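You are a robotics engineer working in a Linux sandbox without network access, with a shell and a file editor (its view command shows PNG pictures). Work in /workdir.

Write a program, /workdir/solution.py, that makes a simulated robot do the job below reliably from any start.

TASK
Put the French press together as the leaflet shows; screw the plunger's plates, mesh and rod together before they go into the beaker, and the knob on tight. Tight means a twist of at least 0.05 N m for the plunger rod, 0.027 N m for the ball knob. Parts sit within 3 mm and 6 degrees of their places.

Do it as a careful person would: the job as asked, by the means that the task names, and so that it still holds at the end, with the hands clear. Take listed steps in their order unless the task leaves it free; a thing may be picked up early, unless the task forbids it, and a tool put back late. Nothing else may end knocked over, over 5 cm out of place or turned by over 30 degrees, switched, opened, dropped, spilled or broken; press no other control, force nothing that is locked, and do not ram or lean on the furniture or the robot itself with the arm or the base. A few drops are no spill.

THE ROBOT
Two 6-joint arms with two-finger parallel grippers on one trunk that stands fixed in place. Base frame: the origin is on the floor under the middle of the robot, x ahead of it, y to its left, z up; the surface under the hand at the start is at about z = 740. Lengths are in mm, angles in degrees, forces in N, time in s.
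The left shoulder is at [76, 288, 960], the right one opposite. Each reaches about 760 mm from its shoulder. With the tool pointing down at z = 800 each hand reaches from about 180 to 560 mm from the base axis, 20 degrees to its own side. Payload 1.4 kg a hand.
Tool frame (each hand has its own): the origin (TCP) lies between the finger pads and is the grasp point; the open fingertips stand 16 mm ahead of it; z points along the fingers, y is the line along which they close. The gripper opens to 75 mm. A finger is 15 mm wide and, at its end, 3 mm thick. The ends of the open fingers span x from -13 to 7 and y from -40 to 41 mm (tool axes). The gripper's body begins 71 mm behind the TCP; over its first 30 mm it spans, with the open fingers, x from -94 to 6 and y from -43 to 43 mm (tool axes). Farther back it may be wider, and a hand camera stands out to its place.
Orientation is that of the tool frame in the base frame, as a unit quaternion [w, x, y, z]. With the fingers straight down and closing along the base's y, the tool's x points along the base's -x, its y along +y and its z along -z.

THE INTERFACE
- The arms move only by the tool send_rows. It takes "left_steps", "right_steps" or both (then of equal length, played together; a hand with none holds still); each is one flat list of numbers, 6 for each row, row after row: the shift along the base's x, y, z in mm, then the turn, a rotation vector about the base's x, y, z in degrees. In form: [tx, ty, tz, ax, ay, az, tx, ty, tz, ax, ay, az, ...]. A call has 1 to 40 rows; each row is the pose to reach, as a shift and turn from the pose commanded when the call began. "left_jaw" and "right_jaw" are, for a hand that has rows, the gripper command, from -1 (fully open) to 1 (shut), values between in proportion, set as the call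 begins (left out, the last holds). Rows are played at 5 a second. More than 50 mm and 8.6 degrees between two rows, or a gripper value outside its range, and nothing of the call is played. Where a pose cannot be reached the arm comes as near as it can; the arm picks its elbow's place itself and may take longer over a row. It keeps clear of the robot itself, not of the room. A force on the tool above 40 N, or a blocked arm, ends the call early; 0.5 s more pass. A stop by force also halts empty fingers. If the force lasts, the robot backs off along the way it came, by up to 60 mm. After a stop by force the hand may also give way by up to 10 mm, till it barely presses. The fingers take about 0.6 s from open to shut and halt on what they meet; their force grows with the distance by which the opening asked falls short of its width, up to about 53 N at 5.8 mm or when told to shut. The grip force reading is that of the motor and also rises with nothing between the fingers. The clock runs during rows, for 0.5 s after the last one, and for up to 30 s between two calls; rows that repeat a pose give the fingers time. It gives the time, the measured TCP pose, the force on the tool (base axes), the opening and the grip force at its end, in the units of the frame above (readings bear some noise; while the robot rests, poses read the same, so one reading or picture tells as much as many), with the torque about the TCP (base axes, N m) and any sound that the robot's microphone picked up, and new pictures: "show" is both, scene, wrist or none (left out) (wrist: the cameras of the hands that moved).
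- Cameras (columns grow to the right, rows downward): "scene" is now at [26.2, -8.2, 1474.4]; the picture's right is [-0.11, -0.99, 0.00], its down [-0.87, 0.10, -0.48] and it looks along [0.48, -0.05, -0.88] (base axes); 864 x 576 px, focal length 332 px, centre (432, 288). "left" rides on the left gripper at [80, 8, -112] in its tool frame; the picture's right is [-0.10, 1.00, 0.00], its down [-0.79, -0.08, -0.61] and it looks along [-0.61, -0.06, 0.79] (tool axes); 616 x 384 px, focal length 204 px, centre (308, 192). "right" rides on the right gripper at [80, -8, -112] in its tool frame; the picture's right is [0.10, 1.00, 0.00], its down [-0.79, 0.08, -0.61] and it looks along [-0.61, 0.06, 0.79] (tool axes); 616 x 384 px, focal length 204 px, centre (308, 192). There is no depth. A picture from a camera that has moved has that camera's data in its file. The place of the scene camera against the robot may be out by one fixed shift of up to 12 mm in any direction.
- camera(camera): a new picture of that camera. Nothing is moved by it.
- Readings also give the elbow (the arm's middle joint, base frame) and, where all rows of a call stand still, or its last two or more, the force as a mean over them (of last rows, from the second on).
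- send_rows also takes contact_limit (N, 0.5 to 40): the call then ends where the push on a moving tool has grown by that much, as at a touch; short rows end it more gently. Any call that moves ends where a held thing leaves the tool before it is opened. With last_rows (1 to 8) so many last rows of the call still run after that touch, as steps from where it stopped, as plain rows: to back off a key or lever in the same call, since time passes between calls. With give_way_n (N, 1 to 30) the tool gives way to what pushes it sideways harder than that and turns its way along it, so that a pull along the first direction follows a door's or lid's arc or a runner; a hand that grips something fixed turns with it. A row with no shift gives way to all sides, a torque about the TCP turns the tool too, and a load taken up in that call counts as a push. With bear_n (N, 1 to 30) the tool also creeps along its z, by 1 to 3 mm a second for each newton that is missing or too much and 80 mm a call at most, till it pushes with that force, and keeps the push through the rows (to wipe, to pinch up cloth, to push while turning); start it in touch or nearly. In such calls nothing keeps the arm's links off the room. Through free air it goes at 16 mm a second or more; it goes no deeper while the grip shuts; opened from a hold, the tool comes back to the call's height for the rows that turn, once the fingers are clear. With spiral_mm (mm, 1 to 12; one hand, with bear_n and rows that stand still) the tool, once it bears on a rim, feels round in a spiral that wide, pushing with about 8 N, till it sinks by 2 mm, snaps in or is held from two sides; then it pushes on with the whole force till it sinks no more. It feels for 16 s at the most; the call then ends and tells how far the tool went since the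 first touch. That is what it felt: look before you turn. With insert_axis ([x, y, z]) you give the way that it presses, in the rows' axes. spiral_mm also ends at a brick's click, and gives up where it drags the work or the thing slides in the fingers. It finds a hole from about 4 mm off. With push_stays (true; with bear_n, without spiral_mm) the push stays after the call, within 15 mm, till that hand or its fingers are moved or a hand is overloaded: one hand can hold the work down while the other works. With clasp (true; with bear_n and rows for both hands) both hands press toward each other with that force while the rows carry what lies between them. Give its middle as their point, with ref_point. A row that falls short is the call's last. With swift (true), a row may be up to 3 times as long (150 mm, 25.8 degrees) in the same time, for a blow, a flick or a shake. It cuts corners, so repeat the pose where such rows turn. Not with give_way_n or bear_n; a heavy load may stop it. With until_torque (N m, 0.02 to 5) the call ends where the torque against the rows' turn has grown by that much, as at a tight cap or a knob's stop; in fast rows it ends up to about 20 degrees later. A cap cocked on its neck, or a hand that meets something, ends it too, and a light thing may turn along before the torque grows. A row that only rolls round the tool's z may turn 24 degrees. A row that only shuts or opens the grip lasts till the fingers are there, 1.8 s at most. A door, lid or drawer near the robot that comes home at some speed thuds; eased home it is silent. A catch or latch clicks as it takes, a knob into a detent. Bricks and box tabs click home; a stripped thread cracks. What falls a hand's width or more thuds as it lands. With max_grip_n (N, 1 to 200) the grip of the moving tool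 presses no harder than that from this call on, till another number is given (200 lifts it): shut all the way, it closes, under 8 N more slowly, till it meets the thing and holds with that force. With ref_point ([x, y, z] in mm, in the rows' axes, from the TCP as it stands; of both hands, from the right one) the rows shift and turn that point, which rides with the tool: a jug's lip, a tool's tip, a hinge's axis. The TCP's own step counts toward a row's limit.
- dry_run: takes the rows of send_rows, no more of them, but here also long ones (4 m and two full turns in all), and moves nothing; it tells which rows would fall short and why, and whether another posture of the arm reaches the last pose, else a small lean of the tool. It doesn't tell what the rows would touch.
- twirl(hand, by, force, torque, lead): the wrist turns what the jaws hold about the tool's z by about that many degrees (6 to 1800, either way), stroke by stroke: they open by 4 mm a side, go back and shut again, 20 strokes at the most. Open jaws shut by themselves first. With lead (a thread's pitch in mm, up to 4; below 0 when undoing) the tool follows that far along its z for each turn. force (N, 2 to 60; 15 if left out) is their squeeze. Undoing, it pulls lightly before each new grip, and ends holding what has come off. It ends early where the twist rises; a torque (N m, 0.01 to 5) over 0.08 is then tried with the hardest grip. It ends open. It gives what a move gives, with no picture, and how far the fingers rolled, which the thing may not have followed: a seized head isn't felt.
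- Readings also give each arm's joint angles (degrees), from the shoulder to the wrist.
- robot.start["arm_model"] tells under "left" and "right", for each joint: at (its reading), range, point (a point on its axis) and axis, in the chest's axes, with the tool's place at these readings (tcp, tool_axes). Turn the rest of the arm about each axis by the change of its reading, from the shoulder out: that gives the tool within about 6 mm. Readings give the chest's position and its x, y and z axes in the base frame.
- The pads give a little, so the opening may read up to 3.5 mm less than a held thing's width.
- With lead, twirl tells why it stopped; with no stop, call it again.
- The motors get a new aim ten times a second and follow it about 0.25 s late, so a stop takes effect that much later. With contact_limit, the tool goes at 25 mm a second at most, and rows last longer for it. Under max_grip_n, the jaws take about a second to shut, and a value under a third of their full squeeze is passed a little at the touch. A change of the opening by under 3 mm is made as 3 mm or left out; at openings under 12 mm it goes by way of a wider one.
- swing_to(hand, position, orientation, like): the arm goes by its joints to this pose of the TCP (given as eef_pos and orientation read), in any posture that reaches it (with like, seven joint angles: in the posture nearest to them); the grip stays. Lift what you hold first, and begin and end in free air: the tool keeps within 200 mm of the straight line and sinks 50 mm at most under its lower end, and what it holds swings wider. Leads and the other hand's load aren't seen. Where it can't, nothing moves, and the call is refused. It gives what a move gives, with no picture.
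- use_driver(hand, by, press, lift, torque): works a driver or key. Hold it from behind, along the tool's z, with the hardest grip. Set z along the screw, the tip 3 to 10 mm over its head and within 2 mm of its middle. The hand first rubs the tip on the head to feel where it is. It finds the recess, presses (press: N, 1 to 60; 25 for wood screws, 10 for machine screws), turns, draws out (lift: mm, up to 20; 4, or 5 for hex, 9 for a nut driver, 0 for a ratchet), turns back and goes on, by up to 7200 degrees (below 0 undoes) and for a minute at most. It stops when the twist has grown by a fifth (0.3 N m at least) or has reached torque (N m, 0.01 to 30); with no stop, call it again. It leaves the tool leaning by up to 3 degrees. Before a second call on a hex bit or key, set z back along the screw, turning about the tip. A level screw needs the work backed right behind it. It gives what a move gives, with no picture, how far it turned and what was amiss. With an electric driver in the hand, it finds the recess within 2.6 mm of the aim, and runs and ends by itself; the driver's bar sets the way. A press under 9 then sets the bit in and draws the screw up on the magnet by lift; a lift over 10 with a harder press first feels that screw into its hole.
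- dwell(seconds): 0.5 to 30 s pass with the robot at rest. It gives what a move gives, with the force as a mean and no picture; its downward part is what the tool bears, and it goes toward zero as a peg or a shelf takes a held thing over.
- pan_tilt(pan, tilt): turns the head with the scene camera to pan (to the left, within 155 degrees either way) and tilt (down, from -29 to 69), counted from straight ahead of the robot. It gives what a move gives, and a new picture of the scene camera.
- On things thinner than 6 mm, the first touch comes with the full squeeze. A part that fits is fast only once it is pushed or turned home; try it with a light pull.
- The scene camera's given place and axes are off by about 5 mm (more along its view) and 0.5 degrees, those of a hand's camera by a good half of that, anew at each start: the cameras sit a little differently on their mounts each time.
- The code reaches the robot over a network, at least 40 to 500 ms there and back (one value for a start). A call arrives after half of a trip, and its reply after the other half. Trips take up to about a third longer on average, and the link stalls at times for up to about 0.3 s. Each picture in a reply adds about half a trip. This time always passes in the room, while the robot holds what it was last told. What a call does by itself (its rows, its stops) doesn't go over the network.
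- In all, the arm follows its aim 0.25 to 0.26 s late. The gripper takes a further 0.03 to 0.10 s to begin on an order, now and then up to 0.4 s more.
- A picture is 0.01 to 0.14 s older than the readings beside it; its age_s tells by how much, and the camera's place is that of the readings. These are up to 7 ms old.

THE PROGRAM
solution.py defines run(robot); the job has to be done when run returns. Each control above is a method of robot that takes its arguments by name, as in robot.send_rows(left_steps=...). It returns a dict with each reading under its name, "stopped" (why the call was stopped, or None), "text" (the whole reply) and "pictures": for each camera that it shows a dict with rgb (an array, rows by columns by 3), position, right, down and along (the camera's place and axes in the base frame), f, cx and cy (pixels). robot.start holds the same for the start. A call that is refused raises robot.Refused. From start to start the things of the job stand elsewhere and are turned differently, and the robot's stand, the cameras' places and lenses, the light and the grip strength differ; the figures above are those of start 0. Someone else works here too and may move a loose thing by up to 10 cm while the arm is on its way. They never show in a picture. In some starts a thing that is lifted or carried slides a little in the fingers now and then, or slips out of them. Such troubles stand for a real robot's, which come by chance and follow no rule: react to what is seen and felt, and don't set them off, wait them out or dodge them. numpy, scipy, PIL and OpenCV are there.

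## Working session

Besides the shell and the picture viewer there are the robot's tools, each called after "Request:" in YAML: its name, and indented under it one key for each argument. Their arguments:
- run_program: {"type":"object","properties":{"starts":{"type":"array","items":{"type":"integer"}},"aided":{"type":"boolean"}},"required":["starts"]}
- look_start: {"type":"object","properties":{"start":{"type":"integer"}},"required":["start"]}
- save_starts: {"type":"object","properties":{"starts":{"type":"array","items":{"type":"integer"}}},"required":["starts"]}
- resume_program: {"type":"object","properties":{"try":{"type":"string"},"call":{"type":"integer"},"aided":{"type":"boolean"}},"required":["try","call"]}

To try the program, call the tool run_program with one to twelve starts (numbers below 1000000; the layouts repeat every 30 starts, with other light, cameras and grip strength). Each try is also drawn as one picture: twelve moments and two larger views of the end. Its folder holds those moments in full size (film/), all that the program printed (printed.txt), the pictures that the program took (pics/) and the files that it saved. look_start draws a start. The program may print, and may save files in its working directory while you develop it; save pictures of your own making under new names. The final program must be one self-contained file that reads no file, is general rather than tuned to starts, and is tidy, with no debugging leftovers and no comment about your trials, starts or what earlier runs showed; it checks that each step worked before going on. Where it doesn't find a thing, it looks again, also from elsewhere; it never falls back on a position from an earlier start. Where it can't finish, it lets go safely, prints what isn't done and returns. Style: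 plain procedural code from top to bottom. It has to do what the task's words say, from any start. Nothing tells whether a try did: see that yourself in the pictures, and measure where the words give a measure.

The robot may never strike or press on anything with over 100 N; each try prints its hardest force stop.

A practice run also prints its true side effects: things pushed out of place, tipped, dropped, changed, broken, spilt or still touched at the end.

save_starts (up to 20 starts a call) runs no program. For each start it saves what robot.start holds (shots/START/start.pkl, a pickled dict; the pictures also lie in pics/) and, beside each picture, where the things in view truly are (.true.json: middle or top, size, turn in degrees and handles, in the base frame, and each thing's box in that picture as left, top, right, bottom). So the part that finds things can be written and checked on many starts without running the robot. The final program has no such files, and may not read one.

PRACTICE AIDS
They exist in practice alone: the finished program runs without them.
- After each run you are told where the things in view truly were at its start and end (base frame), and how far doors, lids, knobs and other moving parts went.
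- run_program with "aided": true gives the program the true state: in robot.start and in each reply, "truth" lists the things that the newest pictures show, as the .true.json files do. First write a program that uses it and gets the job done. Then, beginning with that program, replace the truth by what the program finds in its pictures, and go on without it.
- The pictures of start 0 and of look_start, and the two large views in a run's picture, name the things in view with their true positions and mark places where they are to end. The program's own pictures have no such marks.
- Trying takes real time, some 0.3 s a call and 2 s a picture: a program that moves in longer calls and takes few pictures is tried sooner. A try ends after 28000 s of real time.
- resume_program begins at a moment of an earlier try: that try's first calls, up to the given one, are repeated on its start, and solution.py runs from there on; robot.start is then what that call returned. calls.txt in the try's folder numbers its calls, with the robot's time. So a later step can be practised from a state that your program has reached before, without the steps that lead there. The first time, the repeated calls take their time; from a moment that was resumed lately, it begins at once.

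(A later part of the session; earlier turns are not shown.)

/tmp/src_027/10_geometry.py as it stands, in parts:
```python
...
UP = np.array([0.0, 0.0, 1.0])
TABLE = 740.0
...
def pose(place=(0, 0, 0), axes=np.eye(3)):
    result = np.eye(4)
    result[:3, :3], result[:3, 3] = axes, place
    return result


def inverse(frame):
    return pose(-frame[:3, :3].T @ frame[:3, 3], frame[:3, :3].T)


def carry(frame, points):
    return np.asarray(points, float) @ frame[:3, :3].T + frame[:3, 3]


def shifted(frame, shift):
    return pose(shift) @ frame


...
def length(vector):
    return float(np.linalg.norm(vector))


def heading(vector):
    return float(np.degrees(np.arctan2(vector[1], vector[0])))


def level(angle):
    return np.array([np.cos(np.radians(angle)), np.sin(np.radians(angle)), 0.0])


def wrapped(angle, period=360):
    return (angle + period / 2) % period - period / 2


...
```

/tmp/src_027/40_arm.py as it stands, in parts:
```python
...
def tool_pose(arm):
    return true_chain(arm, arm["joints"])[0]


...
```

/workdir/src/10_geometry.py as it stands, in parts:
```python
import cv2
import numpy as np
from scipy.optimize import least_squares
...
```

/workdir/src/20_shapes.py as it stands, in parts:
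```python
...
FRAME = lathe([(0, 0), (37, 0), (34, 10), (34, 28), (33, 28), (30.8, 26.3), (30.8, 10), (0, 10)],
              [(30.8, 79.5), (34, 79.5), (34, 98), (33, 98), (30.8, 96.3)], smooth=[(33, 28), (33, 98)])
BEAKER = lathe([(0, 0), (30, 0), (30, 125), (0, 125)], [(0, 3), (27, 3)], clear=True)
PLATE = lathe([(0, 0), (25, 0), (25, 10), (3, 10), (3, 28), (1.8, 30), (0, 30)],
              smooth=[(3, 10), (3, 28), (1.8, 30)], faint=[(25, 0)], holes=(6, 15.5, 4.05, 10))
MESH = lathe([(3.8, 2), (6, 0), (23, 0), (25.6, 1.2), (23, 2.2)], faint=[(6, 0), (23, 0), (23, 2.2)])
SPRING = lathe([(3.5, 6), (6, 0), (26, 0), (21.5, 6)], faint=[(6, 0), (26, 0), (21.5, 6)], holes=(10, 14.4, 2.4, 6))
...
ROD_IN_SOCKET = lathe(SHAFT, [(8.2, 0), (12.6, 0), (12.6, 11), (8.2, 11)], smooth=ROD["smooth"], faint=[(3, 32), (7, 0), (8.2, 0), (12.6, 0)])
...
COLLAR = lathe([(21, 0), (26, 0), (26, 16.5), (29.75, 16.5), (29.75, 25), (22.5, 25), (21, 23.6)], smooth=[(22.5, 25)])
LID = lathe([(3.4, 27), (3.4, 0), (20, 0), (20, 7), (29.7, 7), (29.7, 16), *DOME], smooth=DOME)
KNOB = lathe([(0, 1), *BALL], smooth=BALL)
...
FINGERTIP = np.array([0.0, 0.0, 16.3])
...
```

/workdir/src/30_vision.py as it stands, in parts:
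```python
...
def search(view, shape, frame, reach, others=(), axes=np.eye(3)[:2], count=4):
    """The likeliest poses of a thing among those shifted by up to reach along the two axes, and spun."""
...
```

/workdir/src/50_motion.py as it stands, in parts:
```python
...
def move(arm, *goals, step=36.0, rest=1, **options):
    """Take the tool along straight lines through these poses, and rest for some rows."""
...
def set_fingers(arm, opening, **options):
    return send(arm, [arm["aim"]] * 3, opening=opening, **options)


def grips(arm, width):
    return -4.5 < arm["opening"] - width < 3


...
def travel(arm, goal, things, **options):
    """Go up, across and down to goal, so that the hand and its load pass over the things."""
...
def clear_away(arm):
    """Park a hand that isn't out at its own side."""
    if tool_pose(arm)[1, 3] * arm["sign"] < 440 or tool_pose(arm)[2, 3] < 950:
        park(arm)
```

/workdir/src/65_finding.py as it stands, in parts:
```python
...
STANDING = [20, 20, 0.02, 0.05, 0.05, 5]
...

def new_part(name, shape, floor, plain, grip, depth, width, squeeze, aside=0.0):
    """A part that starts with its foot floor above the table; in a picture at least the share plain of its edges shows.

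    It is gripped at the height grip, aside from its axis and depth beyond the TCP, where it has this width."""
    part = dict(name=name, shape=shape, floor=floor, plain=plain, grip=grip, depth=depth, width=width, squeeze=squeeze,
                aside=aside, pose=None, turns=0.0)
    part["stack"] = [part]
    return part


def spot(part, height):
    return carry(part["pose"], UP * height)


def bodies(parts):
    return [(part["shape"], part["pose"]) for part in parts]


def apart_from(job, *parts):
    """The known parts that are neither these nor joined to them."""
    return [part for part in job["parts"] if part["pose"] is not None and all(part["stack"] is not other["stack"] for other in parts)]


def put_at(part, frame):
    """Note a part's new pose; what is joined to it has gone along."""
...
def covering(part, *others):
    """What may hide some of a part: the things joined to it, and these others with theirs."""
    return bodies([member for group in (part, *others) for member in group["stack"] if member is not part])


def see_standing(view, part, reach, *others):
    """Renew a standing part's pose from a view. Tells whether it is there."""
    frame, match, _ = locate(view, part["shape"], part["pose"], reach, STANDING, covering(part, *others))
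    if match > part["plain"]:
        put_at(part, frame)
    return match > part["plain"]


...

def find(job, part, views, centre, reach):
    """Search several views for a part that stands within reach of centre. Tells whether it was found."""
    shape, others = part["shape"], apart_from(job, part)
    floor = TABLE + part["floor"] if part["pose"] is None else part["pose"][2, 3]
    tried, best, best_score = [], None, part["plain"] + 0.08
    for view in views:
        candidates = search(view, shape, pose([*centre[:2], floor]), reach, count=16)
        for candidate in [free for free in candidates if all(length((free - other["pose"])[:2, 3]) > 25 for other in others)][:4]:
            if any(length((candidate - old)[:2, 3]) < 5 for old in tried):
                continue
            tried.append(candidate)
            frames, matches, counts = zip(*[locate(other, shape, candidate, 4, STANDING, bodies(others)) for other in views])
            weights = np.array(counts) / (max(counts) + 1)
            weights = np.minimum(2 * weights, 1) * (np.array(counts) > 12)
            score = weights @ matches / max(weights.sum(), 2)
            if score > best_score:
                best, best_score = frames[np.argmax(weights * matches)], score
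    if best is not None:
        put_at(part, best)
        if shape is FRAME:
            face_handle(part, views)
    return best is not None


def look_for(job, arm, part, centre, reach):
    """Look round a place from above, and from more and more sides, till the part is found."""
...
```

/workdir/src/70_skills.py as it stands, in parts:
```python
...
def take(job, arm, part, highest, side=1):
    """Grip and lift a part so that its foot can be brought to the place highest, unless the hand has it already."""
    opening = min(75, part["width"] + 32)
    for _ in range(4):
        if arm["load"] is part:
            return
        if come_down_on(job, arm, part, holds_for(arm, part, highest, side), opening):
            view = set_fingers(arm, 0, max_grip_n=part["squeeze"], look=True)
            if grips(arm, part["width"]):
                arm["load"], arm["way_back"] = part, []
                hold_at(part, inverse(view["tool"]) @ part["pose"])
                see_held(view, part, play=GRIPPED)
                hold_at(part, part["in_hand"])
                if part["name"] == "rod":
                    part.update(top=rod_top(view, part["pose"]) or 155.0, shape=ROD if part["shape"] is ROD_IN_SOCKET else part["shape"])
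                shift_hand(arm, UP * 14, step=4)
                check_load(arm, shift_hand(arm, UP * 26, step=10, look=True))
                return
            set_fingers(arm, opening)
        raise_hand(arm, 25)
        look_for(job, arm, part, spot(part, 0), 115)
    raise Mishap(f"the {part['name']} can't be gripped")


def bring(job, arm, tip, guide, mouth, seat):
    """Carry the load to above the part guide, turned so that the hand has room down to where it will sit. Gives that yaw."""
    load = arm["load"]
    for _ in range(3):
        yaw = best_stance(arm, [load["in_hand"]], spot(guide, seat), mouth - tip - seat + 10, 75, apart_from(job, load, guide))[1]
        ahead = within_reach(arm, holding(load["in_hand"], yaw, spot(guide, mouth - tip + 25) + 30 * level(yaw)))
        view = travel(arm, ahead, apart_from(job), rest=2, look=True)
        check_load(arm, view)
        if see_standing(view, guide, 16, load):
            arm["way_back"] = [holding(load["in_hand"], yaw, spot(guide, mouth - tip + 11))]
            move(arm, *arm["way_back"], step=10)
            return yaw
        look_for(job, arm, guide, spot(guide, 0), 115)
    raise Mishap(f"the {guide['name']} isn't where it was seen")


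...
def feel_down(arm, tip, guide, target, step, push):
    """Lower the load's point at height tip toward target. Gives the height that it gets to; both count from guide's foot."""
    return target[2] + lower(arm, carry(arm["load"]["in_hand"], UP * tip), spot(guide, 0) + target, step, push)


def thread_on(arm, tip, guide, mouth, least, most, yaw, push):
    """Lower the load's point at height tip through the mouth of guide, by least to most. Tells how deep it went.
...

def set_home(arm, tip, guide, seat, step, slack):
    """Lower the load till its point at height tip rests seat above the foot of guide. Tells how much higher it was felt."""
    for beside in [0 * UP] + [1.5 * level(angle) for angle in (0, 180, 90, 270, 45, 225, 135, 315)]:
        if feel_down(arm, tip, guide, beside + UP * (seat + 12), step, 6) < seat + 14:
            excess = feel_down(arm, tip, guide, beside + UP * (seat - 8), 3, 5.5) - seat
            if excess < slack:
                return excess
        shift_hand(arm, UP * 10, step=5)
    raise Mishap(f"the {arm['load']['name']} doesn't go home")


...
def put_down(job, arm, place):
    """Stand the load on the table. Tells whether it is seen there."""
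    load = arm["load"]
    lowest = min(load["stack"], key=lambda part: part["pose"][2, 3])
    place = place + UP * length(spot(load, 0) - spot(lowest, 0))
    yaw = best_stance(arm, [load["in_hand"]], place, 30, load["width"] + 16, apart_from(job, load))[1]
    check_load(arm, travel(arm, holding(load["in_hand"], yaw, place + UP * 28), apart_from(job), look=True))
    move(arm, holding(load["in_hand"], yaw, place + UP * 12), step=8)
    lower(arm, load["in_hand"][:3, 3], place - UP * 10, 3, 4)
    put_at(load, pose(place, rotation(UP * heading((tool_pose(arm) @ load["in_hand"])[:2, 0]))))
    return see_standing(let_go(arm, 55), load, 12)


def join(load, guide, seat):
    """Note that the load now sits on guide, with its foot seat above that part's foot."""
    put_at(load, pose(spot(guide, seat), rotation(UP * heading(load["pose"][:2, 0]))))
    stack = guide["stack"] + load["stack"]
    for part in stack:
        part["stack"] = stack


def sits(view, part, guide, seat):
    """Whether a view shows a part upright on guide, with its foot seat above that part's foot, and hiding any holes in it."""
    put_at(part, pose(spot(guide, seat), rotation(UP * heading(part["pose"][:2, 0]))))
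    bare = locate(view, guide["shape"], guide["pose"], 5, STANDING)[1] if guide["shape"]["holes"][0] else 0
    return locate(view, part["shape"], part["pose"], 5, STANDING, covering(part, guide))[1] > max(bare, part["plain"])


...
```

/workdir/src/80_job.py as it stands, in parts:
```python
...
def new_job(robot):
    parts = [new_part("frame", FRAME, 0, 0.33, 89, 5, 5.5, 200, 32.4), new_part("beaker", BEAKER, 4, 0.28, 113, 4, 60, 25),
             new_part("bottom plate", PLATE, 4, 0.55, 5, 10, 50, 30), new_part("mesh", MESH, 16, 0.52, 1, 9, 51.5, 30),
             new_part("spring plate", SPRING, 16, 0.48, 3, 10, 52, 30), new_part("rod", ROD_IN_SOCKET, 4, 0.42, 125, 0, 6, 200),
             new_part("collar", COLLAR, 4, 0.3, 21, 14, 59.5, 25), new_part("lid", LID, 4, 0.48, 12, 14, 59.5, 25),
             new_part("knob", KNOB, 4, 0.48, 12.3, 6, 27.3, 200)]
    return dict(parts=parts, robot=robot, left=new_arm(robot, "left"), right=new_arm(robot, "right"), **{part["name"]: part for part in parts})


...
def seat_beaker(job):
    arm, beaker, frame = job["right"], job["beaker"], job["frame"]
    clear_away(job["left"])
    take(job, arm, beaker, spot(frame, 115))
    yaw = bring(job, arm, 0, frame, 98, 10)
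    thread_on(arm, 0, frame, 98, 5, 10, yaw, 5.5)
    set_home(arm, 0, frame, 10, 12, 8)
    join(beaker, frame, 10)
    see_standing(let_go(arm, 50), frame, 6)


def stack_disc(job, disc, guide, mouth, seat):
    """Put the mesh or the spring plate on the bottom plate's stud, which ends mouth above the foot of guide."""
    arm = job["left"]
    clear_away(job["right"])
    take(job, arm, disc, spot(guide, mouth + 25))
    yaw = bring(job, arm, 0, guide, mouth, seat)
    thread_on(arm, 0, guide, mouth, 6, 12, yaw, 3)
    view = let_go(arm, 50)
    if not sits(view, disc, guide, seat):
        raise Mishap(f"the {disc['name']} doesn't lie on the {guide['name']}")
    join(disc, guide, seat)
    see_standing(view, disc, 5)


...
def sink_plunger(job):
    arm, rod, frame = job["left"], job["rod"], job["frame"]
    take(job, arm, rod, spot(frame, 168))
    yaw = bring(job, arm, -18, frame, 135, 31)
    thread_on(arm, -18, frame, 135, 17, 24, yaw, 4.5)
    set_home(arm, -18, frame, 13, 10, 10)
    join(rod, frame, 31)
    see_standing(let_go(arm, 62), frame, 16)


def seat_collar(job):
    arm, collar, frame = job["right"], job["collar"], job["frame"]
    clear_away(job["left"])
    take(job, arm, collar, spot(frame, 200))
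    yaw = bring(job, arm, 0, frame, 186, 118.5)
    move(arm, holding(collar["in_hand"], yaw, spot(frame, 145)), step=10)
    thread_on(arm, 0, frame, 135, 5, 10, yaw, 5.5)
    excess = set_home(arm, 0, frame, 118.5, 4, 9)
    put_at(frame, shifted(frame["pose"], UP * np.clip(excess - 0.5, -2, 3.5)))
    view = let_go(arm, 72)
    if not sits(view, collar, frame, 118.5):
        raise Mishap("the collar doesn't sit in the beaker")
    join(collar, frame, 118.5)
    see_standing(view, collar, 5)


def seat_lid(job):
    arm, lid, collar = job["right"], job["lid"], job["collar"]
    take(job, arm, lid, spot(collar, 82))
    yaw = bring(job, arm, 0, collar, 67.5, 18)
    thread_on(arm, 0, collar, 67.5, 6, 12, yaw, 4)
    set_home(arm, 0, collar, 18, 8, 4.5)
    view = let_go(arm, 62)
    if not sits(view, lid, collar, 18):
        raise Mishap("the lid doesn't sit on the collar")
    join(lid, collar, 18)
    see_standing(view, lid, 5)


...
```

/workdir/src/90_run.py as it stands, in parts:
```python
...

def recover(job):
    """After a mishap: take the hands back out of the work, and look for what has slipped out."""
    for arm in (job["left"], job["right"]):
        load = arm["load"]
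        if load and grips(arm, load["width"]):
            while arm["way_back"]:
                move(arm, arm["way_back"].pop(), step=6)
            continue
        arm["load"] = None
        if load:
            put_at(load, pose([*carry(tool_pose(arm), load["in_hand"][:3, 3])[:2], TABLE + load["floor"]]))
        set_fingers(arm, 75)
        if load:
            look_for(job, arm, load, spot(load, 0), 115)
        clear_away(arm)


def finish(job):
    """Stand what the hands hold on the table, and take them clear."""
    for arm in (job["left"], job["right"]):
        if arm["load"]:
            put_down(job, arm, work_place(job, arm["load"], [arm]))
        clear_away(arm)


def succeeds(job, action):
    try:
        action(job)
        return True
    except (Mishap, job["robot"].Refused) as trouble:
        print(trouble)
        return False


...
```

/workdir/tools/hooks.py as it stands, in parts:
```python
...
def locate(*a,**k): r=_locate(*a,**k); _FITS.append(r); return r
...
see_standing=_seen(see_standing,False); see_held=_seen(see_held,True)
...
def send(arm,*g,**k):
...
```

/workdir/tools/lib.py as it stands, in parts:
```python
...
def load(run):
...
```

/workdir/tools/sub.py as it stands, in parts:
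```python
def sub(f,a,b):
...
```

```bash
cd /workdir && ls runs | tail -30 && cat tools/T && cat tools/L && grep -n "slipped" -B14 -A25 runs/028_start48/log.txt | cut -c1-210 | head -70
```

```text
026_start0
026_start11
026_start12
026_start18
026_start22
026_start5
027_start0
027_start11
027_start12
027_start16
027_start18
027_start22
027_start27
027_start28
027_start3
027_start4
027_start5
027_start9
028_start31
028_start32
028_start33
028_start34
028_start35
028_start39
028_start42
028_start46
028_start48
028_start52
028_start57
028_start58
#!/bin/bash
# tools/T RUN : pecks and tightening per start
for r in /workdir/runs/$1_*; do echo -n "$(basename $r | cut -c10-): "; awk '/ take /{p=substr($4,1,3); n=0} /feel_down/{n++} /thread_on/{if(n>1+(p=="kno"||(p=="rod"&&!rod)))printf "%s:%d ",p,n; if(p=="rod")rod=1; n=0} /!!!/{printf "!%s ",$4} /SLIDE/{printf "S-%s ",substr($5,1,3)} /crack/{printf "CRACK "} /thud/{printf "THUD "} /grip_at rod/{pre=$8} /the torque grew/{s=$0; sub(/.*stopped in row /,"",s); sub(/ .*/,"",s); row="r" s} / tighten rod/{if(!a++)printf "| R %s",pre; printf ">%s%s%s",$9,($7=="True"?"":"F"),row; row=""} /SCREW_ROD/{printf " "} /grip_at knob/{pre=$9} / tighten knob/{if(!b++)printf "| K %s",pre; printf ">%s%s%s",$10,($6=="True"?"":"F"),row; row=""}' $r/log.txt; echo; done
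#!/bin/bash
# tools/L run [from] [to] : compact log
sed -n "${2:-1},${3:-9999}p" /workdir/runs/$1*/log.txt | sed 's/\.0\b//g; s/  */ /g; s/\[ /[/g; s/ \]/]/g; s/, /,/g' | cut -c1-${W:-220}
54-[109 264] set_home frame 3.22 
55-[112 269] let_go  
56-[112 269]   v37 stand frame [296.5 -24.8 740. ] m 0.62 439  y -125 dz -0.2 | 297 -26 740 t0 y-119
57-[112 269] SEAT_BEAKER  
58-[113 274] best_stance pitch 0 twist 30
59-[114 278]   v38 stand mesh [495. 240. 756.] m 0.96 72  y 0 dz 0.8 | 495 240 756 t0 y-90
60-[115 280]   v39 stand mesh [495.  241.1 756. ] m 0.88 89  y 0 dz 0.3 | 495 240 756 t0 y-90
61-[121 286]   v40 stand mesh [495.5 241.  756. ] m 0.76 101  y 0 dz 1.4 | 495 240 756 t0 y-90
62-[122 290]   v41 held mesh [496.2 242.  756. ] m 0.85 77  in [-2.5 -0.2 11.2] [ 0.1 -0.1] lean 0.1 op 48.3 | 496 241 756 t0 y-86
63-[124 293]   v42 held mesh [494.5 241.6 791.8] m 0.84 76  in [-2.5 -0.2 11.5] [ 0.3 -0.1] lean 0.3 op 48.3 | 494 241 792 t1 y-86
64-[124 293] take mesh  
65-[124 293] best_stance pitch 0 twist 30
66-[125 295]   v43 held mesh [431.5 249.3 800. ] m 0.74 77  in [-2.5 -0.2 11.2] [ 0.3 -0.1] lean 0.4 op 48.3 | 431 248 800 t1 y-88
67-[125 295]   v43 stand bottom plate [404.4 241.1 744. ] m 0.9 159  y 90 dz 0.1 | 405 240 744 t0 y-90
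68:[127 298] !!! stack_mesh Mishap('the mesh has slipped out of the fingers') 
69-[130 305] find mesh False [45, 46]  | 404 239 754 t0 y-71
70-[131 308] find mesh False [45, 46, 47]  | 404 239 754 t0 y-71
71-[132 310] find mesh False [45, 46, 47, 48]  | 404 239 754 t0 y-71
72-[133 313] find mesh False [45, 46, 47, 48, 49]  | 404 239 754 t0 y-71
73-[134 318] find mesh False [45, 46, 47, 48, 49, 50]  | 404 239 754 t0 y-71
74-[134 318] !!! recover Mishap('the mesh is not to be seen') 
75-[134 318] best_stance pitch 0 twist 0
76-[135 324]   v51 stand mesh [402.5 239.8 756. ] m 0.96 73  y 0 dz -0.8 | 404 239 754 t0 y-71
77-[136 326]   v52 stand mesh [402.1 238.2 756. ] m 0.87 90  y 0 dz -0.6 | 404 239 754 t0 y-71
78-[139 329]   v53 stand mesh [402. 238. 756.] m 0.87 101  y 0 dz -0.7 | 404 239 754 t0 y-71
79-[140 332]   v54 held mesh [401.9 237.9 756. ] m 0.85 83  in [-3.  -0.1  7.8] [0.  0.1] lean 0.0 op 50.1 | 404 239 754 t0 y-71
80-[142 336]   v55 held mesh [399.4 238.4 792.6] m 0.9 81  in [-3.  -0.1  8.4] [0.5 0.1] lean 0.1 op 50.1 | 401 239 791 t0 y-71
81-[142 336] take mesh  
82-[142 336] best_stance pitch 1 twist 30
83-[143 339]   v56 held mesh [432.9 251.2 802.4] m 0.89 81  in [-3.  -0.1  8.1] [0.4 0.2] lean 0.3 op 50.1 | 434 250 801 t0 y-42
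84-[143 339]   v56 stand bottom plate [402.1 239.4 744. ] m 0.99 162  y 149 dz -0.2 | 403 239 744 t0 y-92
85-[145 342]   v57 held mesh [401.  240.6 783.9] m 0.77 83  in [-3.  -0.1  8. ] [ 0.3 -0. ] lean 0.7 op 50.1 | 402 242 782 t1 y-41
86-[145 342]   v57 stand bottom plate [402.3 237.4 744. ] m 0.81 76  y 148 dz 0.0 | 403 239 744 t0 y-92
87-[150 347]   v58 held mesh [402.9 237.2 778.9] m 0.91 83  in [-3.  -0.1  7.9] [ 0.2 -0. ] lean 0.4 op 50.1 | 404 238 777 t0 y-41
88-[150 347]   v58 stand bottom plate [402.1 238.1 744. ] m 0.86 69  y 149 dz -0.1 | 403 239 744 t0 y-92
89-[155 352]   v59 held mesh [402.2 238.6 778.7] m 0.92 83  in [-3.  -0.1  7.9] [ 0.2 -0. ] lean 0.5 op 50.1 | 404 238 777 t0 y-41
90-[155 352]   v59 stand bottom plate [402.3 239.3 744. ] m 0.79 70  y -153 dz -0.2 | 403 239 744 t0 y-92
91-[163 362] feel_down bottom plate 18.1 
92-[163 362] thread_on bottom plate 11.9 
93-[166 367] let_go  
```

```bash
cd /workdir && cat tools/lib.py; cat tools/build.py; cat tools/state.py; cat tools/crop.py; cat /tmp/slips2.py /tmp/moved.py
```

```text
import glob,pickle,sys,os
for _f in sorted(glob.glob('/workdir/src/*.py')): exec(compile(open(_f).read(),_f,'exec'))
np.set_printoptions(precision=2,suppress=True,linewidth=200)
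SH={'copper frame':FRAME,'glass beaker':BEAKER,'bottom plate':PLATE,'mesh disc':MESH,'spring plate':SPRING,'plunger rod':ROD,'strainer collar':COLLAR,'copper lid':LID,'ball knob':KNOB,'blue tray':TRAY,'teal tray':TRAY}
def tpose(t):
    c=np.array([*t['centre'][:2],t['foot_top_z'][0]],float)
    if t['name']=='copper frame': c-=21*level(t['yaw'])
    return pose(c,rotation(UP*t['yaw']))
def overlay(view,items,k=5,pad=10,size=None):
    "items: (shape,frame,others)"
    P=[]
    for it in items:
        pts,d=edges_of(it[0],it[1],view,it[2] if len(it)>2 else ())
        pl,px,n,seen=edge_lines(view,it[1],pts,d); P.append(px[seen])
    A=np.vstack(P)
    if len(A)==0: return np.zeros((20,20,3),np.uint8)
    lo=np.floor(A.min(0)-pad); hi=A.max(0)+pad
    if size: k=size/max(hi-lo)
    M=np.array([[1/k,0,lo[0]],[0,1/k,lo[1]]])
    im=cv2.warpAffine(view['image'],M,tuple(((hi-lo)*k).astype(int)),flags=cv2.INTER_CUBIC|cv2.WARP_INVERSE_MAP)
    im=np.ascontiguousarray((255*(np.clip(im,0,255)/255)**.7).astype(np.uint8)[...,::-1])
    for px,c in zip(P,[(0,255,0),(0,0,255),(255,0,255),(0,255,255)]*3):
        for p in (px-lo)*k: cv2.circle(im,(int(p[0]*4),int(p[1]*4)),4,c,-1,cv2.LINE_AA,2)
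    return np.ascontiguousarray(im[::-1,::-1])
def sheet(ims,W=1800):
    rows=[[]];w=0
    for i in ims:
        if w+i.shape[1]>W and rows[-1]: rows.append([]);w=0
        rows[-1].append(i);w+=i.shape[1]+2
    R=[np.hstack([cv2.copyMakeBorder(i,0,max(j.shape[0] for j in r)-i.shape[0]+2,0,2,0) for i in r]) for r in rows]
    return np.vstack([cv2.copyMakeBorder(r,0,0,0,max(j.shape[1] for j in R)-r.shape[1],0) for r in R])
def label(im,t): cv2.putText(im,t,(2,12),0,.42,(0,255,255),1,cv2.LINE_AA); return im
def load(run):
    f=glob.glob(f'/workdir/runs/{run}*/dev.pkl')[0] if not run.startswith('/') else run; D=pickle.load(open(f,'rb')); D['dir']=os.path.dirname(f); return D
def getview(D,i):
    import zlib
    e=D['views'][i]
    if 'rgb' not in e['picture']: e['picture']['rgb']=cv2.imread(f"{D['dir']}/{e['file']}")[...,::-1].copy()
    v=view_of(e['picture'],e['camera']); un=lambda m:np.unpackbits(np.frombuffer(zlib.decompress(m),np.uint8) if isinstance(m,bytes) else m).reshape(384,616)>0
    v.update(tool=e['tool'],joints=e['joints'],opening=e['opening'],open=un(e['open']),fingers={k:un(m) for k,m in e['fingers'].items()},T=e['T'])
    return v
_C={}
def refviews(tag,side=None):
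    for (s,i),(t,sd,tool,cam) in pickle.load(open('/workdir/tools/ref010.pkl','rb')).items():
        if t==tag and side in(None,sd):
            if s not in _C: _C[s]=load(f'010_start{s}')
            v=getview(_C[s],i); v['tool']=tool; v['camera']=cam; v['T']=_C[s]['T']; v['s']=s; v['i']=i
            yield v
def crop(view,shape,frame,size=290,pad=8):
    pts,d=edges_of(shape,frame,view); A=project(view,carry(frame,pts)); lo=np.floor(A.min(0)-pad); hi=A.max(0)+pad; k=size/max(hi-lo)
    im=cv2.warpAffine(view['image'],np.array([[1/k,0,lo[0]],[0,1/k,lo[1]]]),tuple(((hi-lo)*k).astype(int)),flags=cv2.INTER_CUBIC|cv2.WARP_INVERSE_MAP)
    return np.ascontiguousarray((255*(np.clip(im,0,255)/255)**.7).astype(np.uint8)[::-1,::-1,::-1])
import glob,sys
s=''.join(open(f).read() for f in sorted(glob.glob('/workdir/src/*.py')))
for f in sys.argv[1:]: s+='\n'+open(f).read()
open('/workdir/solution.py','w').write(s.rstrip('\n')+'\n')
compile(s,'solution.py','exec')
import pickle,glob,sys,base64
D=pickle.load(open(glob.glob(f'/workdir/runs/{sys.argv[1]}*/dev.pkl')[0],'rb'))
open('/workdir/exp/state.py','w').write('STATE=%r\nSTATE_CALL=%s\n'%(base64.b64encode(D['snap'][int(sys.argv[2])]),sys.argv[-1]))
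# crop.py RUN size ids : raw crops round the fingers
exec(open('/workdir/tools/lib.py').read())
ims=[]; size=int(sys.argv[1])
for a in sys.argv[2:]:
    if '_' in a: D=load(a); continue
    v=getview(D,int(a)); c=project(v,carry(v['tool'],[0,0,14])); h=int(os.environ.get('H',62))
    im=cv2.warpAffine(v['image'],np.array([[2*h/size,0,c[0]-h],[0,2*h/size,c[1]-h]]),(size,size),flags=cv2.INTER_CUBIC|cv2.WARP_INVERSE_MAP)
    ims.append(label(np.ascontiguousarray((255*(np.clip(im,0,255)/255)**.75).astype(np.uint8)[::-1,::-1,::-1]),a))
cv2.imwrite('/workdir/view/a.png',sheet(ims))
exec(open('/workdir/tools/lib.py').read())
import sys
for run in sorted(glob.glob('/workdir/runs/%s*'%sys.argv[1])):
    try: D=pickle.load(open(run+'/dev.pkl','rb'))
    except: continue
    cur=None; prev=None; out=[]
    for i,v in enumerate(D['views']):
        for n,fr,held,m,c,ok in v['fits']:
            if held and n in v['T']:
                t=v['T'][n]; p=carry(inverse(v['tool']),np.array(t['centre'][:3],float)); yaw=wrapped(t['yaw']-heading(np.cross(v['tool'][:3,1],UP)))
                if prev and prev[0]==n and i-prev[1]<2 and (abs(p[2]-prev[2][2])>2.6 or abs(wrapped(yaw-prev[3]))>3.5) and length(v['tool'][:3,3]-prev[4])<60: out.append(f"{n.split()[-1]} v{i} {np.round(p-prev[2]).astype(int)} y{wrapped(yaw-prev[3]):.0f} t{t['tilt']}")
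                prev=(n,i,p,yaw,v['tool'][:3,3])
    print(os.path.basename(run),out[:6])
exec(open('/workdir/tools/lib.py').read())
import sys
for run in sorted(glob.glob('/workdir/runs/%s*'%sys.argv[1])):
    try: D=pickle.load(open(run+'/dev.pkl','rb'))
    except: continue
    out=[]; last={}; held=set()
    for i,v in enumerate(D['views']):
        for n,fr,h,m,c,ok in v['fits']:
            if h: held.add(n)
        for n,t in v['T'].items():
            c=np.array(t['centre'][:3],float)
            if n in last and n not in held and length(c-last[n])>8 and not (n in('bottom plate',) and 'plunger rod' in held): out.append(f"{n} v{i} {np.round(c-last[n])}")
            last[n]=c
    print(os.path.basename(run),out[:5])
```

```bash
cd /workdir && ls runs/028_start48 | grep -v '^v' | head -20; sed -n 120,131p runs/028_start48/calls.txt | cut -c1-260; cat runs/028_start48/printed.txt; grep -n ">>" runs/028_start48/log.txt | cut -c1-200 | head -20; python3 - <<'E'
exec(open('/workdir/tools/lib.py').read())
D=load('028_start48')
for i in range(41,47):
    v=D['views'][i]; print(i,v['call'],v['opening'],v['tool'][:3,3],v['T']['mesh disc'])
E
```

```text
calls.txt
dev.pkl
film
film.png
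log.txt
pics
printed.txt
solution.py
120 286.5 s send_rows
121 286.7 s camera
122 289.5 s send_rows
123 291.4 s send_rows
124 292.9 s send_rows
125 295.1 s send_rows
126 297.5 s send_rows
127 297.7 s camera
128 299.6 s send_rows
129 302.4 s send_rows
130 305.4 s send_rows
131 307.8 s send_rows
the mesh has slipped out of the fingers
the mesh is not to be seen
The French press is together.
168:[314 742]    >> send_rows stopped in row 14 (left hand): the torque grew by the amount asked; the commanded pose is now the measured one ['stopped in row 14 (left hand): the torque grew by the amo
172:[321 754]    >> send_rows stopped in row 4 (left hand): the torque grew by the amount asked; the commanded pose is now the measured one ['stopped in row 4 (left hand): the torque grew by the amoun
176:[328 766]    >> send_rows stopped in row 4 (left hand): the torque grew by the amount asked; the commanded pose is now the measured one ['stopped in row 4 (left hand): the torque grew by the amoun
311:[609 1390]    >> send_rows stopped in row 13 (right hand): the torque grew by the amount asked; the commanded pose is now the measured one ['stopped in row 13 (right hand): the torque grew by the 
315:[618 1405]    >> send_rows stopped in row 4 (right hand): the torque grew by the amount asked; the commanded pose is now the measured one ['stopped in row 4 (right hand): the torque grew by the am
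319:[627 1421]    >> send_rows stopped in row 4 (right hand): the torque grew by the amount asked; the commanded pose is now the measured one ['stopped in row 4 (right hand): the torque grew by the am
41 122 48.3 [493.81 241.32 767.17] {'name': 'mesh disc', 'centre': [496.0, 241.0, 757.0], 'size': [52.0, 49.0, 2.0], 'yaw': -86.0, 'tilt': 0, 'foot_top_z': [756.0, 758.0]}
42 124 48.3 [492.21 240.83 803.33] {'name': 'mesh disc', 'centre': [494.0, 241.0, 793.0], 'size': [52.0, 49.0, 2.0], 'yaw': -86.0, 'tilt': 1, 'foot_top_z': [792.0, 795.0]}
43 125 48.3 [429.16 248.68 811.16] {'name': 'mesh disc', 'centre': [431.0, 248.0, 801.0], 'size': [52.0, 49.0, 2.0], 'yaw': -88.0, 'tilt': 1, 'foot_top_z': [800.0, 803.0]}
44 127 42.6 [402.99 242.52 794.8 ] {'name': 'mesh disc', 'centre': [404.0, 239.0, 755.0], 'size': [52.0, 49.0, 2.0], 'yaw': -71.0, 'tilt': 0, 'foot_top_z': [754.0, 756.0]}
45 129 75.0 [317.9  257.97 976.73] {'name': 'mesh disc', 'centre': [404.0, 239.0, 755.0], 'size': [52.0, 49.0, 2.0], 'yaw': -71.0, 'tilt': 0, 'foot_top_z': [754.0, 756.0]}
46 130 75.0 [316.14 258.74 974.28] {'name': 'mesh disc', 'centre': [404.0, 239.0, 755.0], 'size': [52.0, 49.0, 2.0], 'yaw': -71.0, 'tilt': 0, 'foot_top_z': [754.0, 756.0]}
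```

```bash
cd /workdir && cat > tools/slips.py <<'E'
# slips.py RUN : how the true place of each held part changes in the hand from view to view
exec(open('/workdir/tools/lib.py').read())
for run in sorted(glob.glob('/workdir/runs/%s*'%sys.argv[1])):
    try: D=pickle.load(open(run+'/dev.pkl','rb'))
    except: continue
    prev=None; out=[]
    for i,v in enumerate(D['views']):
        for n,fr,held,m,c,ok in v['fits'][:1]+v['fits'][1:]:
            if held and n in v['T']:
                t=v['T'][n]; p=carry(inverse(v['tool']),np.array(t['centre'][:3],float)); yaw=wrapped(t['yaw']-heading(np.cross(v['tool'][:3,1],UP)))
                if prev and prev[0]==n and 0<i-prev[1]<2:
                    far=length(v['tool'][:3,3]-prev[4])>60; d=v['tool'][:3,:3]@(p-prev[2])
                    if abs(d[2])>(4.5 if far else 2.8) or abs(wrapped(yaw-prev[3]))>5 or abs(t['tilt']-prev[5])>4: out.append(f"{n.split()[-1]} v{i}{'f' if far else ''} {np.round(d).astype(int)} y{wrapped(yaw-prev[3]):.0f} t{prev[5]}>{t['tilt']}")
                prev=(n,i,p,yaw,v['tool'][:3,3],t['tilt']); break
    print(os.path.basename(run),'; '.join(out[:7]))
E
python3 tools/slips.py 027; python3 tools/slips.py 028
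```

```text
027_start0 lid v127f [-2  2  0] y0 t0>6; lid v128 [0 0 0] y-0 t6>1; knob v140f [-1  1  1] y-0 t1>6; knob v141 [-1  0 -1] y-0 t6>0
027_start11 lid v125f [-1 -3 -3] y-0 t1>6; lid v126 [0 0 0] y1 t6>0; knob v135f [-1 -2 -2] y-0 t1>6; knob v136 [ 0  0 -2] y-0 t6>1
027_start12 rod v114f [ 0 -2  1] y0 t0>5
027_start16 rod v106 [ 1 -1 -7] y6 t0>0; rod v107f [0 0 0] y-0 t0>7; rod v108 [0 0 0] y0 t7>1
027_start18 disc v52 [ 0  1 -1] y0 t0>14
027_start22 beaker v34f [ 4  0 -1] y-0 t1>6; beaker v35 [0 1 0] y1 t6>1
027_start27 beaker v34f [-3 -2  0] y1 t1>6; beaker v35 [0 1 0] y0 t6>1
027_start28 rod v109f [-2  0 -1] y-0 t1>7; rod v110 [ 0 -1 -1] y-1 t7>2
027_start3 lid v121f [-3  1 -1] y0 t0>6; lid v122 [1 0 0] y-0 t6>0; knob v134f [-1  0  0] y0 t1>6; knob v135 [ 0  1 -1] y-0 t6>0; knob v139 [-1  1  2] y6 t0>44
027_start4 
027_start5 
027_start9 
028_start31 disc v43f [3 0 0] y10 t1>0; rod v119f [ 0 -1  0] y1 t1>6; rod v120 [-1 -1  0] y0 t6>0; collar v131f [-2 -1  1] y-1 t1>6; collar v132f [ 0  1 -1] y-0 t6>0
028_start32 beaker v37f [-1  2 -8] y-1 t1>4; lid v136 [0 0 0] y-0 t5>0
028_start33 lid v118f [-1  2 -1] y-0 t1>7; lid v119 [0 0 0] y-0 t7>1; knob v134f [-1  1 -2] y-0 t1>6; knob v135 [ 1 -1  0] y0 t6>1
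028_start34 lid v119f [ 0 -1  0] y-0 t1>6; lid v120 [ 0  0 -1] y-0 t6>1
028_start35 
028_start42 lid v138 [ 0  1 -1] y1 t5>0; knob v149f [-4  3  1] y0 t0>6; knob v150 [ 0  0 -1] y-0 t6>0
028_start46 rod v68f [ 0 -2  0] y0 t1>6; rod v69 [0 1 1] y0 t6>0; lid v118f [-1  1  0] y-0 t1>6; lid v119 [ 0 -1  0] y-0 t6>1; knob v130f [-1  0  0] y-0 t1>6; knob v131 [1 0 0] y0 t6>0
028_start48 collar v116f [-1  0  0] y1 t1>6; collar v117f [1 0 0] y0 t6>1; lid v125f [-2  0 -1] y-0 t0>6; lid v126 [0 0 1] y1 t6>1
028_start52 rod v95f [-2  4 -1] y0 t1>6; collar v105f [ 1  1 -2] y0 t0>6; collar v106f [0 0 0] y-0 t6>1; lid v117f [ 3  0 -1] y-1 t0>6; lid v118 [0 1 0] y1 t6>0
028_start57 beaker v34f [-4 -3  1] y0 t1>6; beaker v35 [ 0  0 -1] y-0 t6>1; lid v122f [-3 -4  1] y0 t1>7; lid v123 [0 1 0] y-0 t7>0
028_start58 rod v99f [0 0 0] y0 t1>6; lid v123f [ 3  3 -1] y-0 t1>6; lid v124 [-1  0  0] y-0 t6>0
```

```bash
cd /workdir && for r in runs/028_*; do echo -n "$(basename $r): "; awk '/held collar/{c=$0} /held lid/{l=$0} /take collar/{p="c"} /take lid/{p="l"} /best_stance/{if(p&&!ps[p]){ps[p]=$5}} /thread_on/{n=0} /feel_down/{n++} /set_home/{if(p){s=(p=="c"?c:l); sub(/.* in /,"",s); sub(/\] .*/,"]",s); gsub(/ +/," ",s); printf "%s pitch %s %s n%d ex %s | ",p,ps[p],s,n,$NF}} /SEAT_LID/{p=""}' $r/log.txt; echo; done; tools/T 028
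```

```text
028_start31: c pitch 0 [-2.1 0.1 35.4] n2 ex 0.35 | l pitch 0 [-2.9 0.4 23.2] n2 ex 0.06 | 
028_start32: c pitch 6 [-0.3 0.3 34.2] n2 ex 0.43 | l pitch 3 [-2. 0.2 24.2] n2 ex 0.51 | 
028_start33: c pitch 4 [ 0. -0.1 34.6] n2 ex 2.65 | l pitch 1 [-1.7 -0.2 24.7] n2 ex 0.37 | 
028_start34: c pitch 18 [ 1.8 0.1 34.9] n2 ex 0.18 | l pitch 3 [-2.3 -0.1 26.1] n2 ex 1.24 | 
028_start35: c pitch 0 [-2.1 0.1 32.6] n2 ex 1.34 | l pitch 0 [-1. 0.1 25. ] n2 ex -0.11 | 
028_start39: c pitch 3 [-2. 0.5 33.3] n2 ex -0.72 | l pitch 1 [-2.3 0.1 23.6] n2 ex 1.72 | 
028_start42: c pitch 3 [-1.6 0.2 31.1] n2 ex 1.62 | l pitch 2 [-2.2 0.2 24.9] n2 ex -0.63 | 
028_start46: c pitch 14 [-0. 0.3 35. ] n2 ex 0.19 | l pitch 3 [-2.5 0.4 24.3] n2 ex 1.22 | 
028_start48: c pitch 0 [-3.4 0.2 33.8] n2 ex 0.39 | l pitch 0 [-2. 0.4 25.2] n2 ex 0.61 | 
028_start52: c pitch 1 [-3.5 0.2 34. ] n2 ex 1.44 | l pitch 0 [-2.9 0.2 23.9] n2 ex 0.07 | 
028_start57: c pitch 3 [-1.7 0.4 32.8] n2 ex -0.54 | l pitch 0 [-2.5 1.4 24.7] n2 ex -0.03 | 
028_start58: c pitch 19 [ 3.1 0.5 33. ] n2 ex 1.53 | l pitch 9 [-0.3 0.1 23.8] n2 ex 0.22 | 
31: mes:7 | R 11>-3>-7>-9 | K 12>-5r13>-6r5>-5r4
32: S-fra S-bea S-mes spr:4 | R 12>-2r15>-6r4>-8r4 | K -7>-26r14>-25r4>-26r4
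33: | R 15>-3r15>-5r4>-6r4 | K 8>-10r14>-10r4>-10r4
34: | R 7>-2r7>-4r5>-6r8 kno:5 | K -33>-50r12>-51r4>-50r4
35: | R 9>-2r11>-7r9>-8r4 | K -58>-72r12>-72r4>-72r4
39: | R 16>0r15>-4r7>-8r5 !set_knob !set_knob !set_knob !set_knob 
42: S-fra mes:2 | R -1>-4r5>-8r9>-10r9 rod:3 | K -69>-86F>-85r4>-85r4
46: | R 5>0r5>-3r4>-6r4 | K -37>-56r15>-56r4>-56r4
48: !stack_mesh !recover | R 6>-1r14>-4r4>-5r4 | K -41>-55r13>-56r4>-55r4
52: | R 5>-8>-9r8>-10r8 | K 7>-14F>-14r4>-14r3
57: | R 11>1r9>-5r6>-8r5 | K -42>-60r14>-60r4>-60r3
58: mes:2 | R 6>-1r8>-7r6>-9r8 | K -23>-43F>-43r5>-43r4
```

```bash
cd /workdir && cp -r src /tmp/src_028 && python3 - <<'E'
exec(open('tools/sub.py').read())
sub('src/65_finding.py','''    """Renew a standing part's pose from a view. Tells whether it is there."""
    frame, match, _ = locate(view, part["shape"], part["pose"], reach, STANDING, covering(part, *others))
    if match > part["plain"]:
        put_at(part, frame)
    return match > part["plain"]
''','''    """Renew a standing part's pose from a view. Tells whether it is there; close to where it was, less of it need show."""
    frame, match, _ = locate(view, part["shape"], part["pose"], reach, STANDING, covering(part, *others))
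    there = match > part["plain"] * (1 if reach > 5 else 0.8)
    if there:
        put_at(part, frame)
    return there
''')
sub('src/65_finding.py','''def find(job, part, views, centre, reach):
    """Search several views for a part that stands within reach of centre. Tells whether it was found."""
    shape, others = part["shape"], apart_from(job, part)
    floor = TABLE + part["floor"] if part["pose"] is None else part["pose"][2, 3]
    tried, best, best_score = [], None, part["plain"] + 0.08
    for view in views:
        candidates = search(view, shape, pose([*centre[:2], floor]), reach, count=16)
        for candidate in [free for free in candidates if all(length((free - other["pose"])[:2, 3]) > 25 for other in others)][:4]:
            if any(length((candidate - old)[:2, 3]) < 5 for old in tried):
                continue
''','''def ground(job, place):
    """The height of the table, or of a tray's floor, under a place."""
    return TABLE + 4 * any(np.abs(carry(inverse(tray), place)[:2]).max() < 97 for tray in job["trays"])


def find(job, part, views, centre, reach):
    """Search several views for a part that stands within reach of centre, perched or on the ground. Tells whether it was found."""
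    shape, others = part["shape"], apart_from(job, part)
    tried, best, best_score = [], None, part["plain"] + 0.08
    for view, perch in product(views, {part["perch"], 0}):
        candidates = search(view, shape, pose([*centre[:2], TABLE + 3 + perch + foot_height(part)]), reach, count=16)
        for candidate in [free for free in candidates if all(length((free - other["pose"])[:2, 3]) > 25 for other in others)][:4]:
            candidate[2, 3] = ground(job, candidate[:3, 3]) + perch + foot_height(part)
            if any(length((candidate - old)[:3, 3]) < 5 for old in tried):
                continue
''')
sub('src/65_finding.py','''        put_at(part, best)
        if shape is FRAME:''','''        put_at(part, best)
        part["depth"] = max(part["depth"], ground(job, best[:3, 3]) - spot(part, part["grip"])[2] + FINGERTIP[2] - 1)
        if shape is FRAME:''')
sub('src/65_finding.py','''def new_part(name, shape, floor, plain, grip, depth, width, squeeze, aside=0.0):
    """A part that starts with its foot floor above the table; in a picture at least the share plain of its edges shows.

    It is gripped at the height grip, aside from its axis and depth beyond the TCP, where it has this width."""
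    part = dict(name=name, shape=shape, floor=floor, plain=plain, grip=grip, depth=depth, width=width, squeeze=squeeze,
                aside=aside, pose=None, turns=0.0)''','''def new_part(name, shape, plain, grip, depth, width, squeeze, aside=0.0, perch=0.0):
    """A part that starts on a stand of height perch; in a picture at least the share plain of its edges shows.

    It is gripped at the height grip, aside from its axis and depth beyond the TCP, where it has this width."""
    part = dict(name=name, shape=shape, plain=plain, grip=grip, depth=depth, width=width, squeeze=squeeze,
                aside=aside, perch=perch, pose=None, turns=0.0)''')
sub('src/65_finding.py','''def bodies(parts):''','''def foot_height(part):
    """How high a part's foot is above that of the lowest part that it is joined to."""
    return max([-carry(inverse(part["pose"]), spot(other, 0))[2] for other in part["stack"] if other is not part] + [0])


def bodies(parts):''')
sub('src/70_skills.py','''    lowest = min(load["stack"], key=lambda part: part["pose"][2, 3])
    place = place + UP * length(spot(load, 0) - spot(lowest, 0))
''','''    place = place + UP * foot_height(load)
''')
sub('src/70_skills.py','''    stack = guide["stack"] + load["stack"]
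    for part in stack:
        part["stack"] = stack''','''    stack = guide["stack"] + load["stack"]
    for part in stack:
        part.update(stack=stack, perch=0.0)''')
sub('src/70_skills.py','''        view = travel(arm, ahead, apart_from(job), rest=2, look=True)
''','''        job["errand"] = dict(arm=arm, part=load, guide=guide, seat=seat, outlook=ahead)
        view = travel(arm, ahead, apart_from(job), rest=2, look=True)
''')
sub('src/70_skills.py','''    """Lower the load till its point at height tip rests seat above the foot of guide. Tells how much higher it was felt."""
    for beside in [0 * UP] + [1.5 * level(angle) for angle in (0, 180, 90, 270, 45, 225, 135, 315)]:
        if feel_down(arm, tip, guide, beside + UP * (seat + 12), step, 6) < seat + 14:
            excess = feel_down(arm, tip, guide, beside + UP * (seat - 8), 3, 5.5) - seat
            if excess < slack:
                return excess
''','''    """Lower the load till it, or the fingertips, rest with its point at height tip about seat above the foot of guide."""
    for beside in [0 * UP] + [1.5 * level(angle) for angle in (0, 180, 90, 270, 45, 225, 135, 315)]:
        if feel_down(arm, tip, guide, beside + UP * (seat + 12), step, 6) < seat + 14:
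            if feel_down(arm, tip, guide, beside + UP * (seat - 8), 3, 5.5) < seat + 9:
                return
''')
sub('src/70_skills.py','def set_home(arm, tip, guide, seat, step, slack):','def set_home(arm, tip, guide, seat, step):')
s=open('src/80_job.py').read()
a=s.index('    parts = [new_part("frame"'); b=s.index('    return dict(parts=parts')
s=s[:a]+'''    parts = [new_part("frame", FRAME, 0.33, 89, 5, 5.5, 200, aside=32.4), new_part("beaker", BEAKER, 0.28, 113, 4, 60, 25),
             new_part("bottom plate", PLATE, 0.55, 5, 10, 50, 30), new_part("mesh", MESH, 0.5, 1, 6.5, 51.5, 30, perch=12),
             new_part("spring plate", SPRING, 0.46, 3, 6, 52, 30, perch=12), new_part("rod", ROD_IN_SOCKET, 0.42, 125, 0, 6, 200),
             new_part("collar", COLLAR, 0.28, 21, 10.5, 59.5, 25), new_part("lid", LID, 0.44, 12, 10.5, 59.5, 25),
             new_part("knob", KNOB, 0.38, 12.3, 6, 27.3, 200)]
'''+s[b:]
open('src/80_job.py','w').write(s)
sub('src/80_job.py','set_home(arm, 0, frame, 10, 12, 8)','set_home(arm, 0, frame, 10, 12)')
sub('src/80_job.py','set_home(arm, -18, frame, 13, 10, 10)','set_home(arm, -18, frame, 13, 10)')
sub('src/80_job.py','''    excess = set_home(arm, 0, frame, 118.5, 4, 9)
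    put_at(frame, shifted(frame["pose"], UP * np.clip(excess - 0.5, -2, 3.5)))
''','''    set_home(arm, 0, frame, 118.5, 4)
''')
sub('src/80_job.py','set_home(arm, 0, collar, 18, 8, 4.5)','set_home(arm, 0, collar, 18, 8)')
sub('src/80_job.py','thread_on(arm, 0, guide, mouth, 6, 12, yaw, 3)','thread_on(arm, 0, guide, mouth, 5.5, 9.5, yaw, 3)')
sub('src/10_geometry.py','import cv2\n','from itertools import product\n\nimport cv2\n')
s=open('src/90_run.py').read()
a=s.index('def recover'); b=s.index('def finish')
s=s[:a]+'''def got_home(job, arm, part, guide, seat, outlook):
    """Look whether a part that has left the hand sits in its place, and note it if so."""
    view = travel(arm, outlook, apart_from(job, part), rest=2, look=True)
    if see_standing(view, guide, 16) and sits(view, part, guide, seat):
        join(part, guide, seat)
    return part["stack"] is guide["stack"]


def recover(job):
    """After a mishap: take the hands back out of the work, and look for what has left them. Tells whether that is in its place."""
    for arm in (job["left"], job["right"]):
        load, errand = arm["load"], job["errand"]
        send(arm, [arm["aim"]] * 3)
        if load and grips(arm, load["width"]):
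            while arm["way_back"]:
                move(arm, arm["way_back"].pop(), step=6)
            continue
        arm["load"], hand = None, tool_pose(arm)
        set_fingers(arm, 75)
        if errand and errand["arm"] is arm and got_home(job, **errand):
            return True
        if load:
            put_at(load, pose([*carry(hand, load["in_hand"][:3, 3])[:2], TABLE + foot_height(load)]))
            look_for(job, arm, load, spot(load, 0), 115)
        clear_away(arm)
    return False


'''+s[b:]
s=s.replace('''    try:
        action(job)
        return True
''','''    try:
        return action(job) is not False
''').replace('''        for _ in range(4):
            if succeeds(job, step):
                break
            succeeds(job, recover)
''','''        job["errand"] = None
        for _ in range(4):
            if succeeds(job, step) or succeeds(job, recover):
                break
''')
open('src/90_run.py','w').write(s)
E
grep -n '"floor"' src/*.py tools/hooks.py; python3 tools/build.py tools/hooks.py; python3 tools/names.py | grep -v unused; cat /tmp/abs.py | head -30; ls tools
```

```text
undefined STATE in restore
undefined STATE_CALL in restore
exec(open('/workdir/tools/lib.py').read())
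import collections
rng=np.random.default_rng(0); P=collections.defaultdict(list); A=collections.defaultdict(list)
for run in sorted(glob.glob('/workdir/runs/02[78]*'))[int(sys.argv[1])::2]:
    try: D=load(os.path.basename(run))
    except Exception: continue
    cnt=collections.Counter()
    for i,e in enumerate(D['views']):
        if any(f[2] for f in e['fits']): continue
        for n,fr,held,m,c,ok in e['fits']:
            t=tpose(e['T'][n])
            if length((t-fr)[:2,3])>12: continue
            P[n].append(m); cnt[n]+=1
            if cnt[n]<=3:
                v=getview(D,i); sh=ROD_IN_SOCKET if n=='plunger rod' else SH[n]
                others=[tpose(x)[:2,3] for k,x in e['T'].items() if k in SH and 'tray' not in k]
                for _ in range(20):
                    f=shifted(fr,level(rng.uniform(0,360))*rng.uniform(35,75))
                    if min(length(f[:2,3]-o) for o in others)>32: break
                r=locate(v,sh,f,16 if cnt[n]==1 else 4,STANDING); A[n].append(r[1] if r[2]>0.6*c else 0)
pickle.dump((P,A),open('/tmp/abs%s.pkl'%sys.argv[1],'wb'))
L
T
build.py
bundle.py
crop.py
dev.py
fingers.py
hooks.py
kin.py
lib.py
mont.py
names.py
ref010.pkl
rings.py
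sag.py
sag2.py
show.py
side.py
slips.py
state.py
sub.py
tab.py
trayfit.py
zerr.py
zsum.py
```

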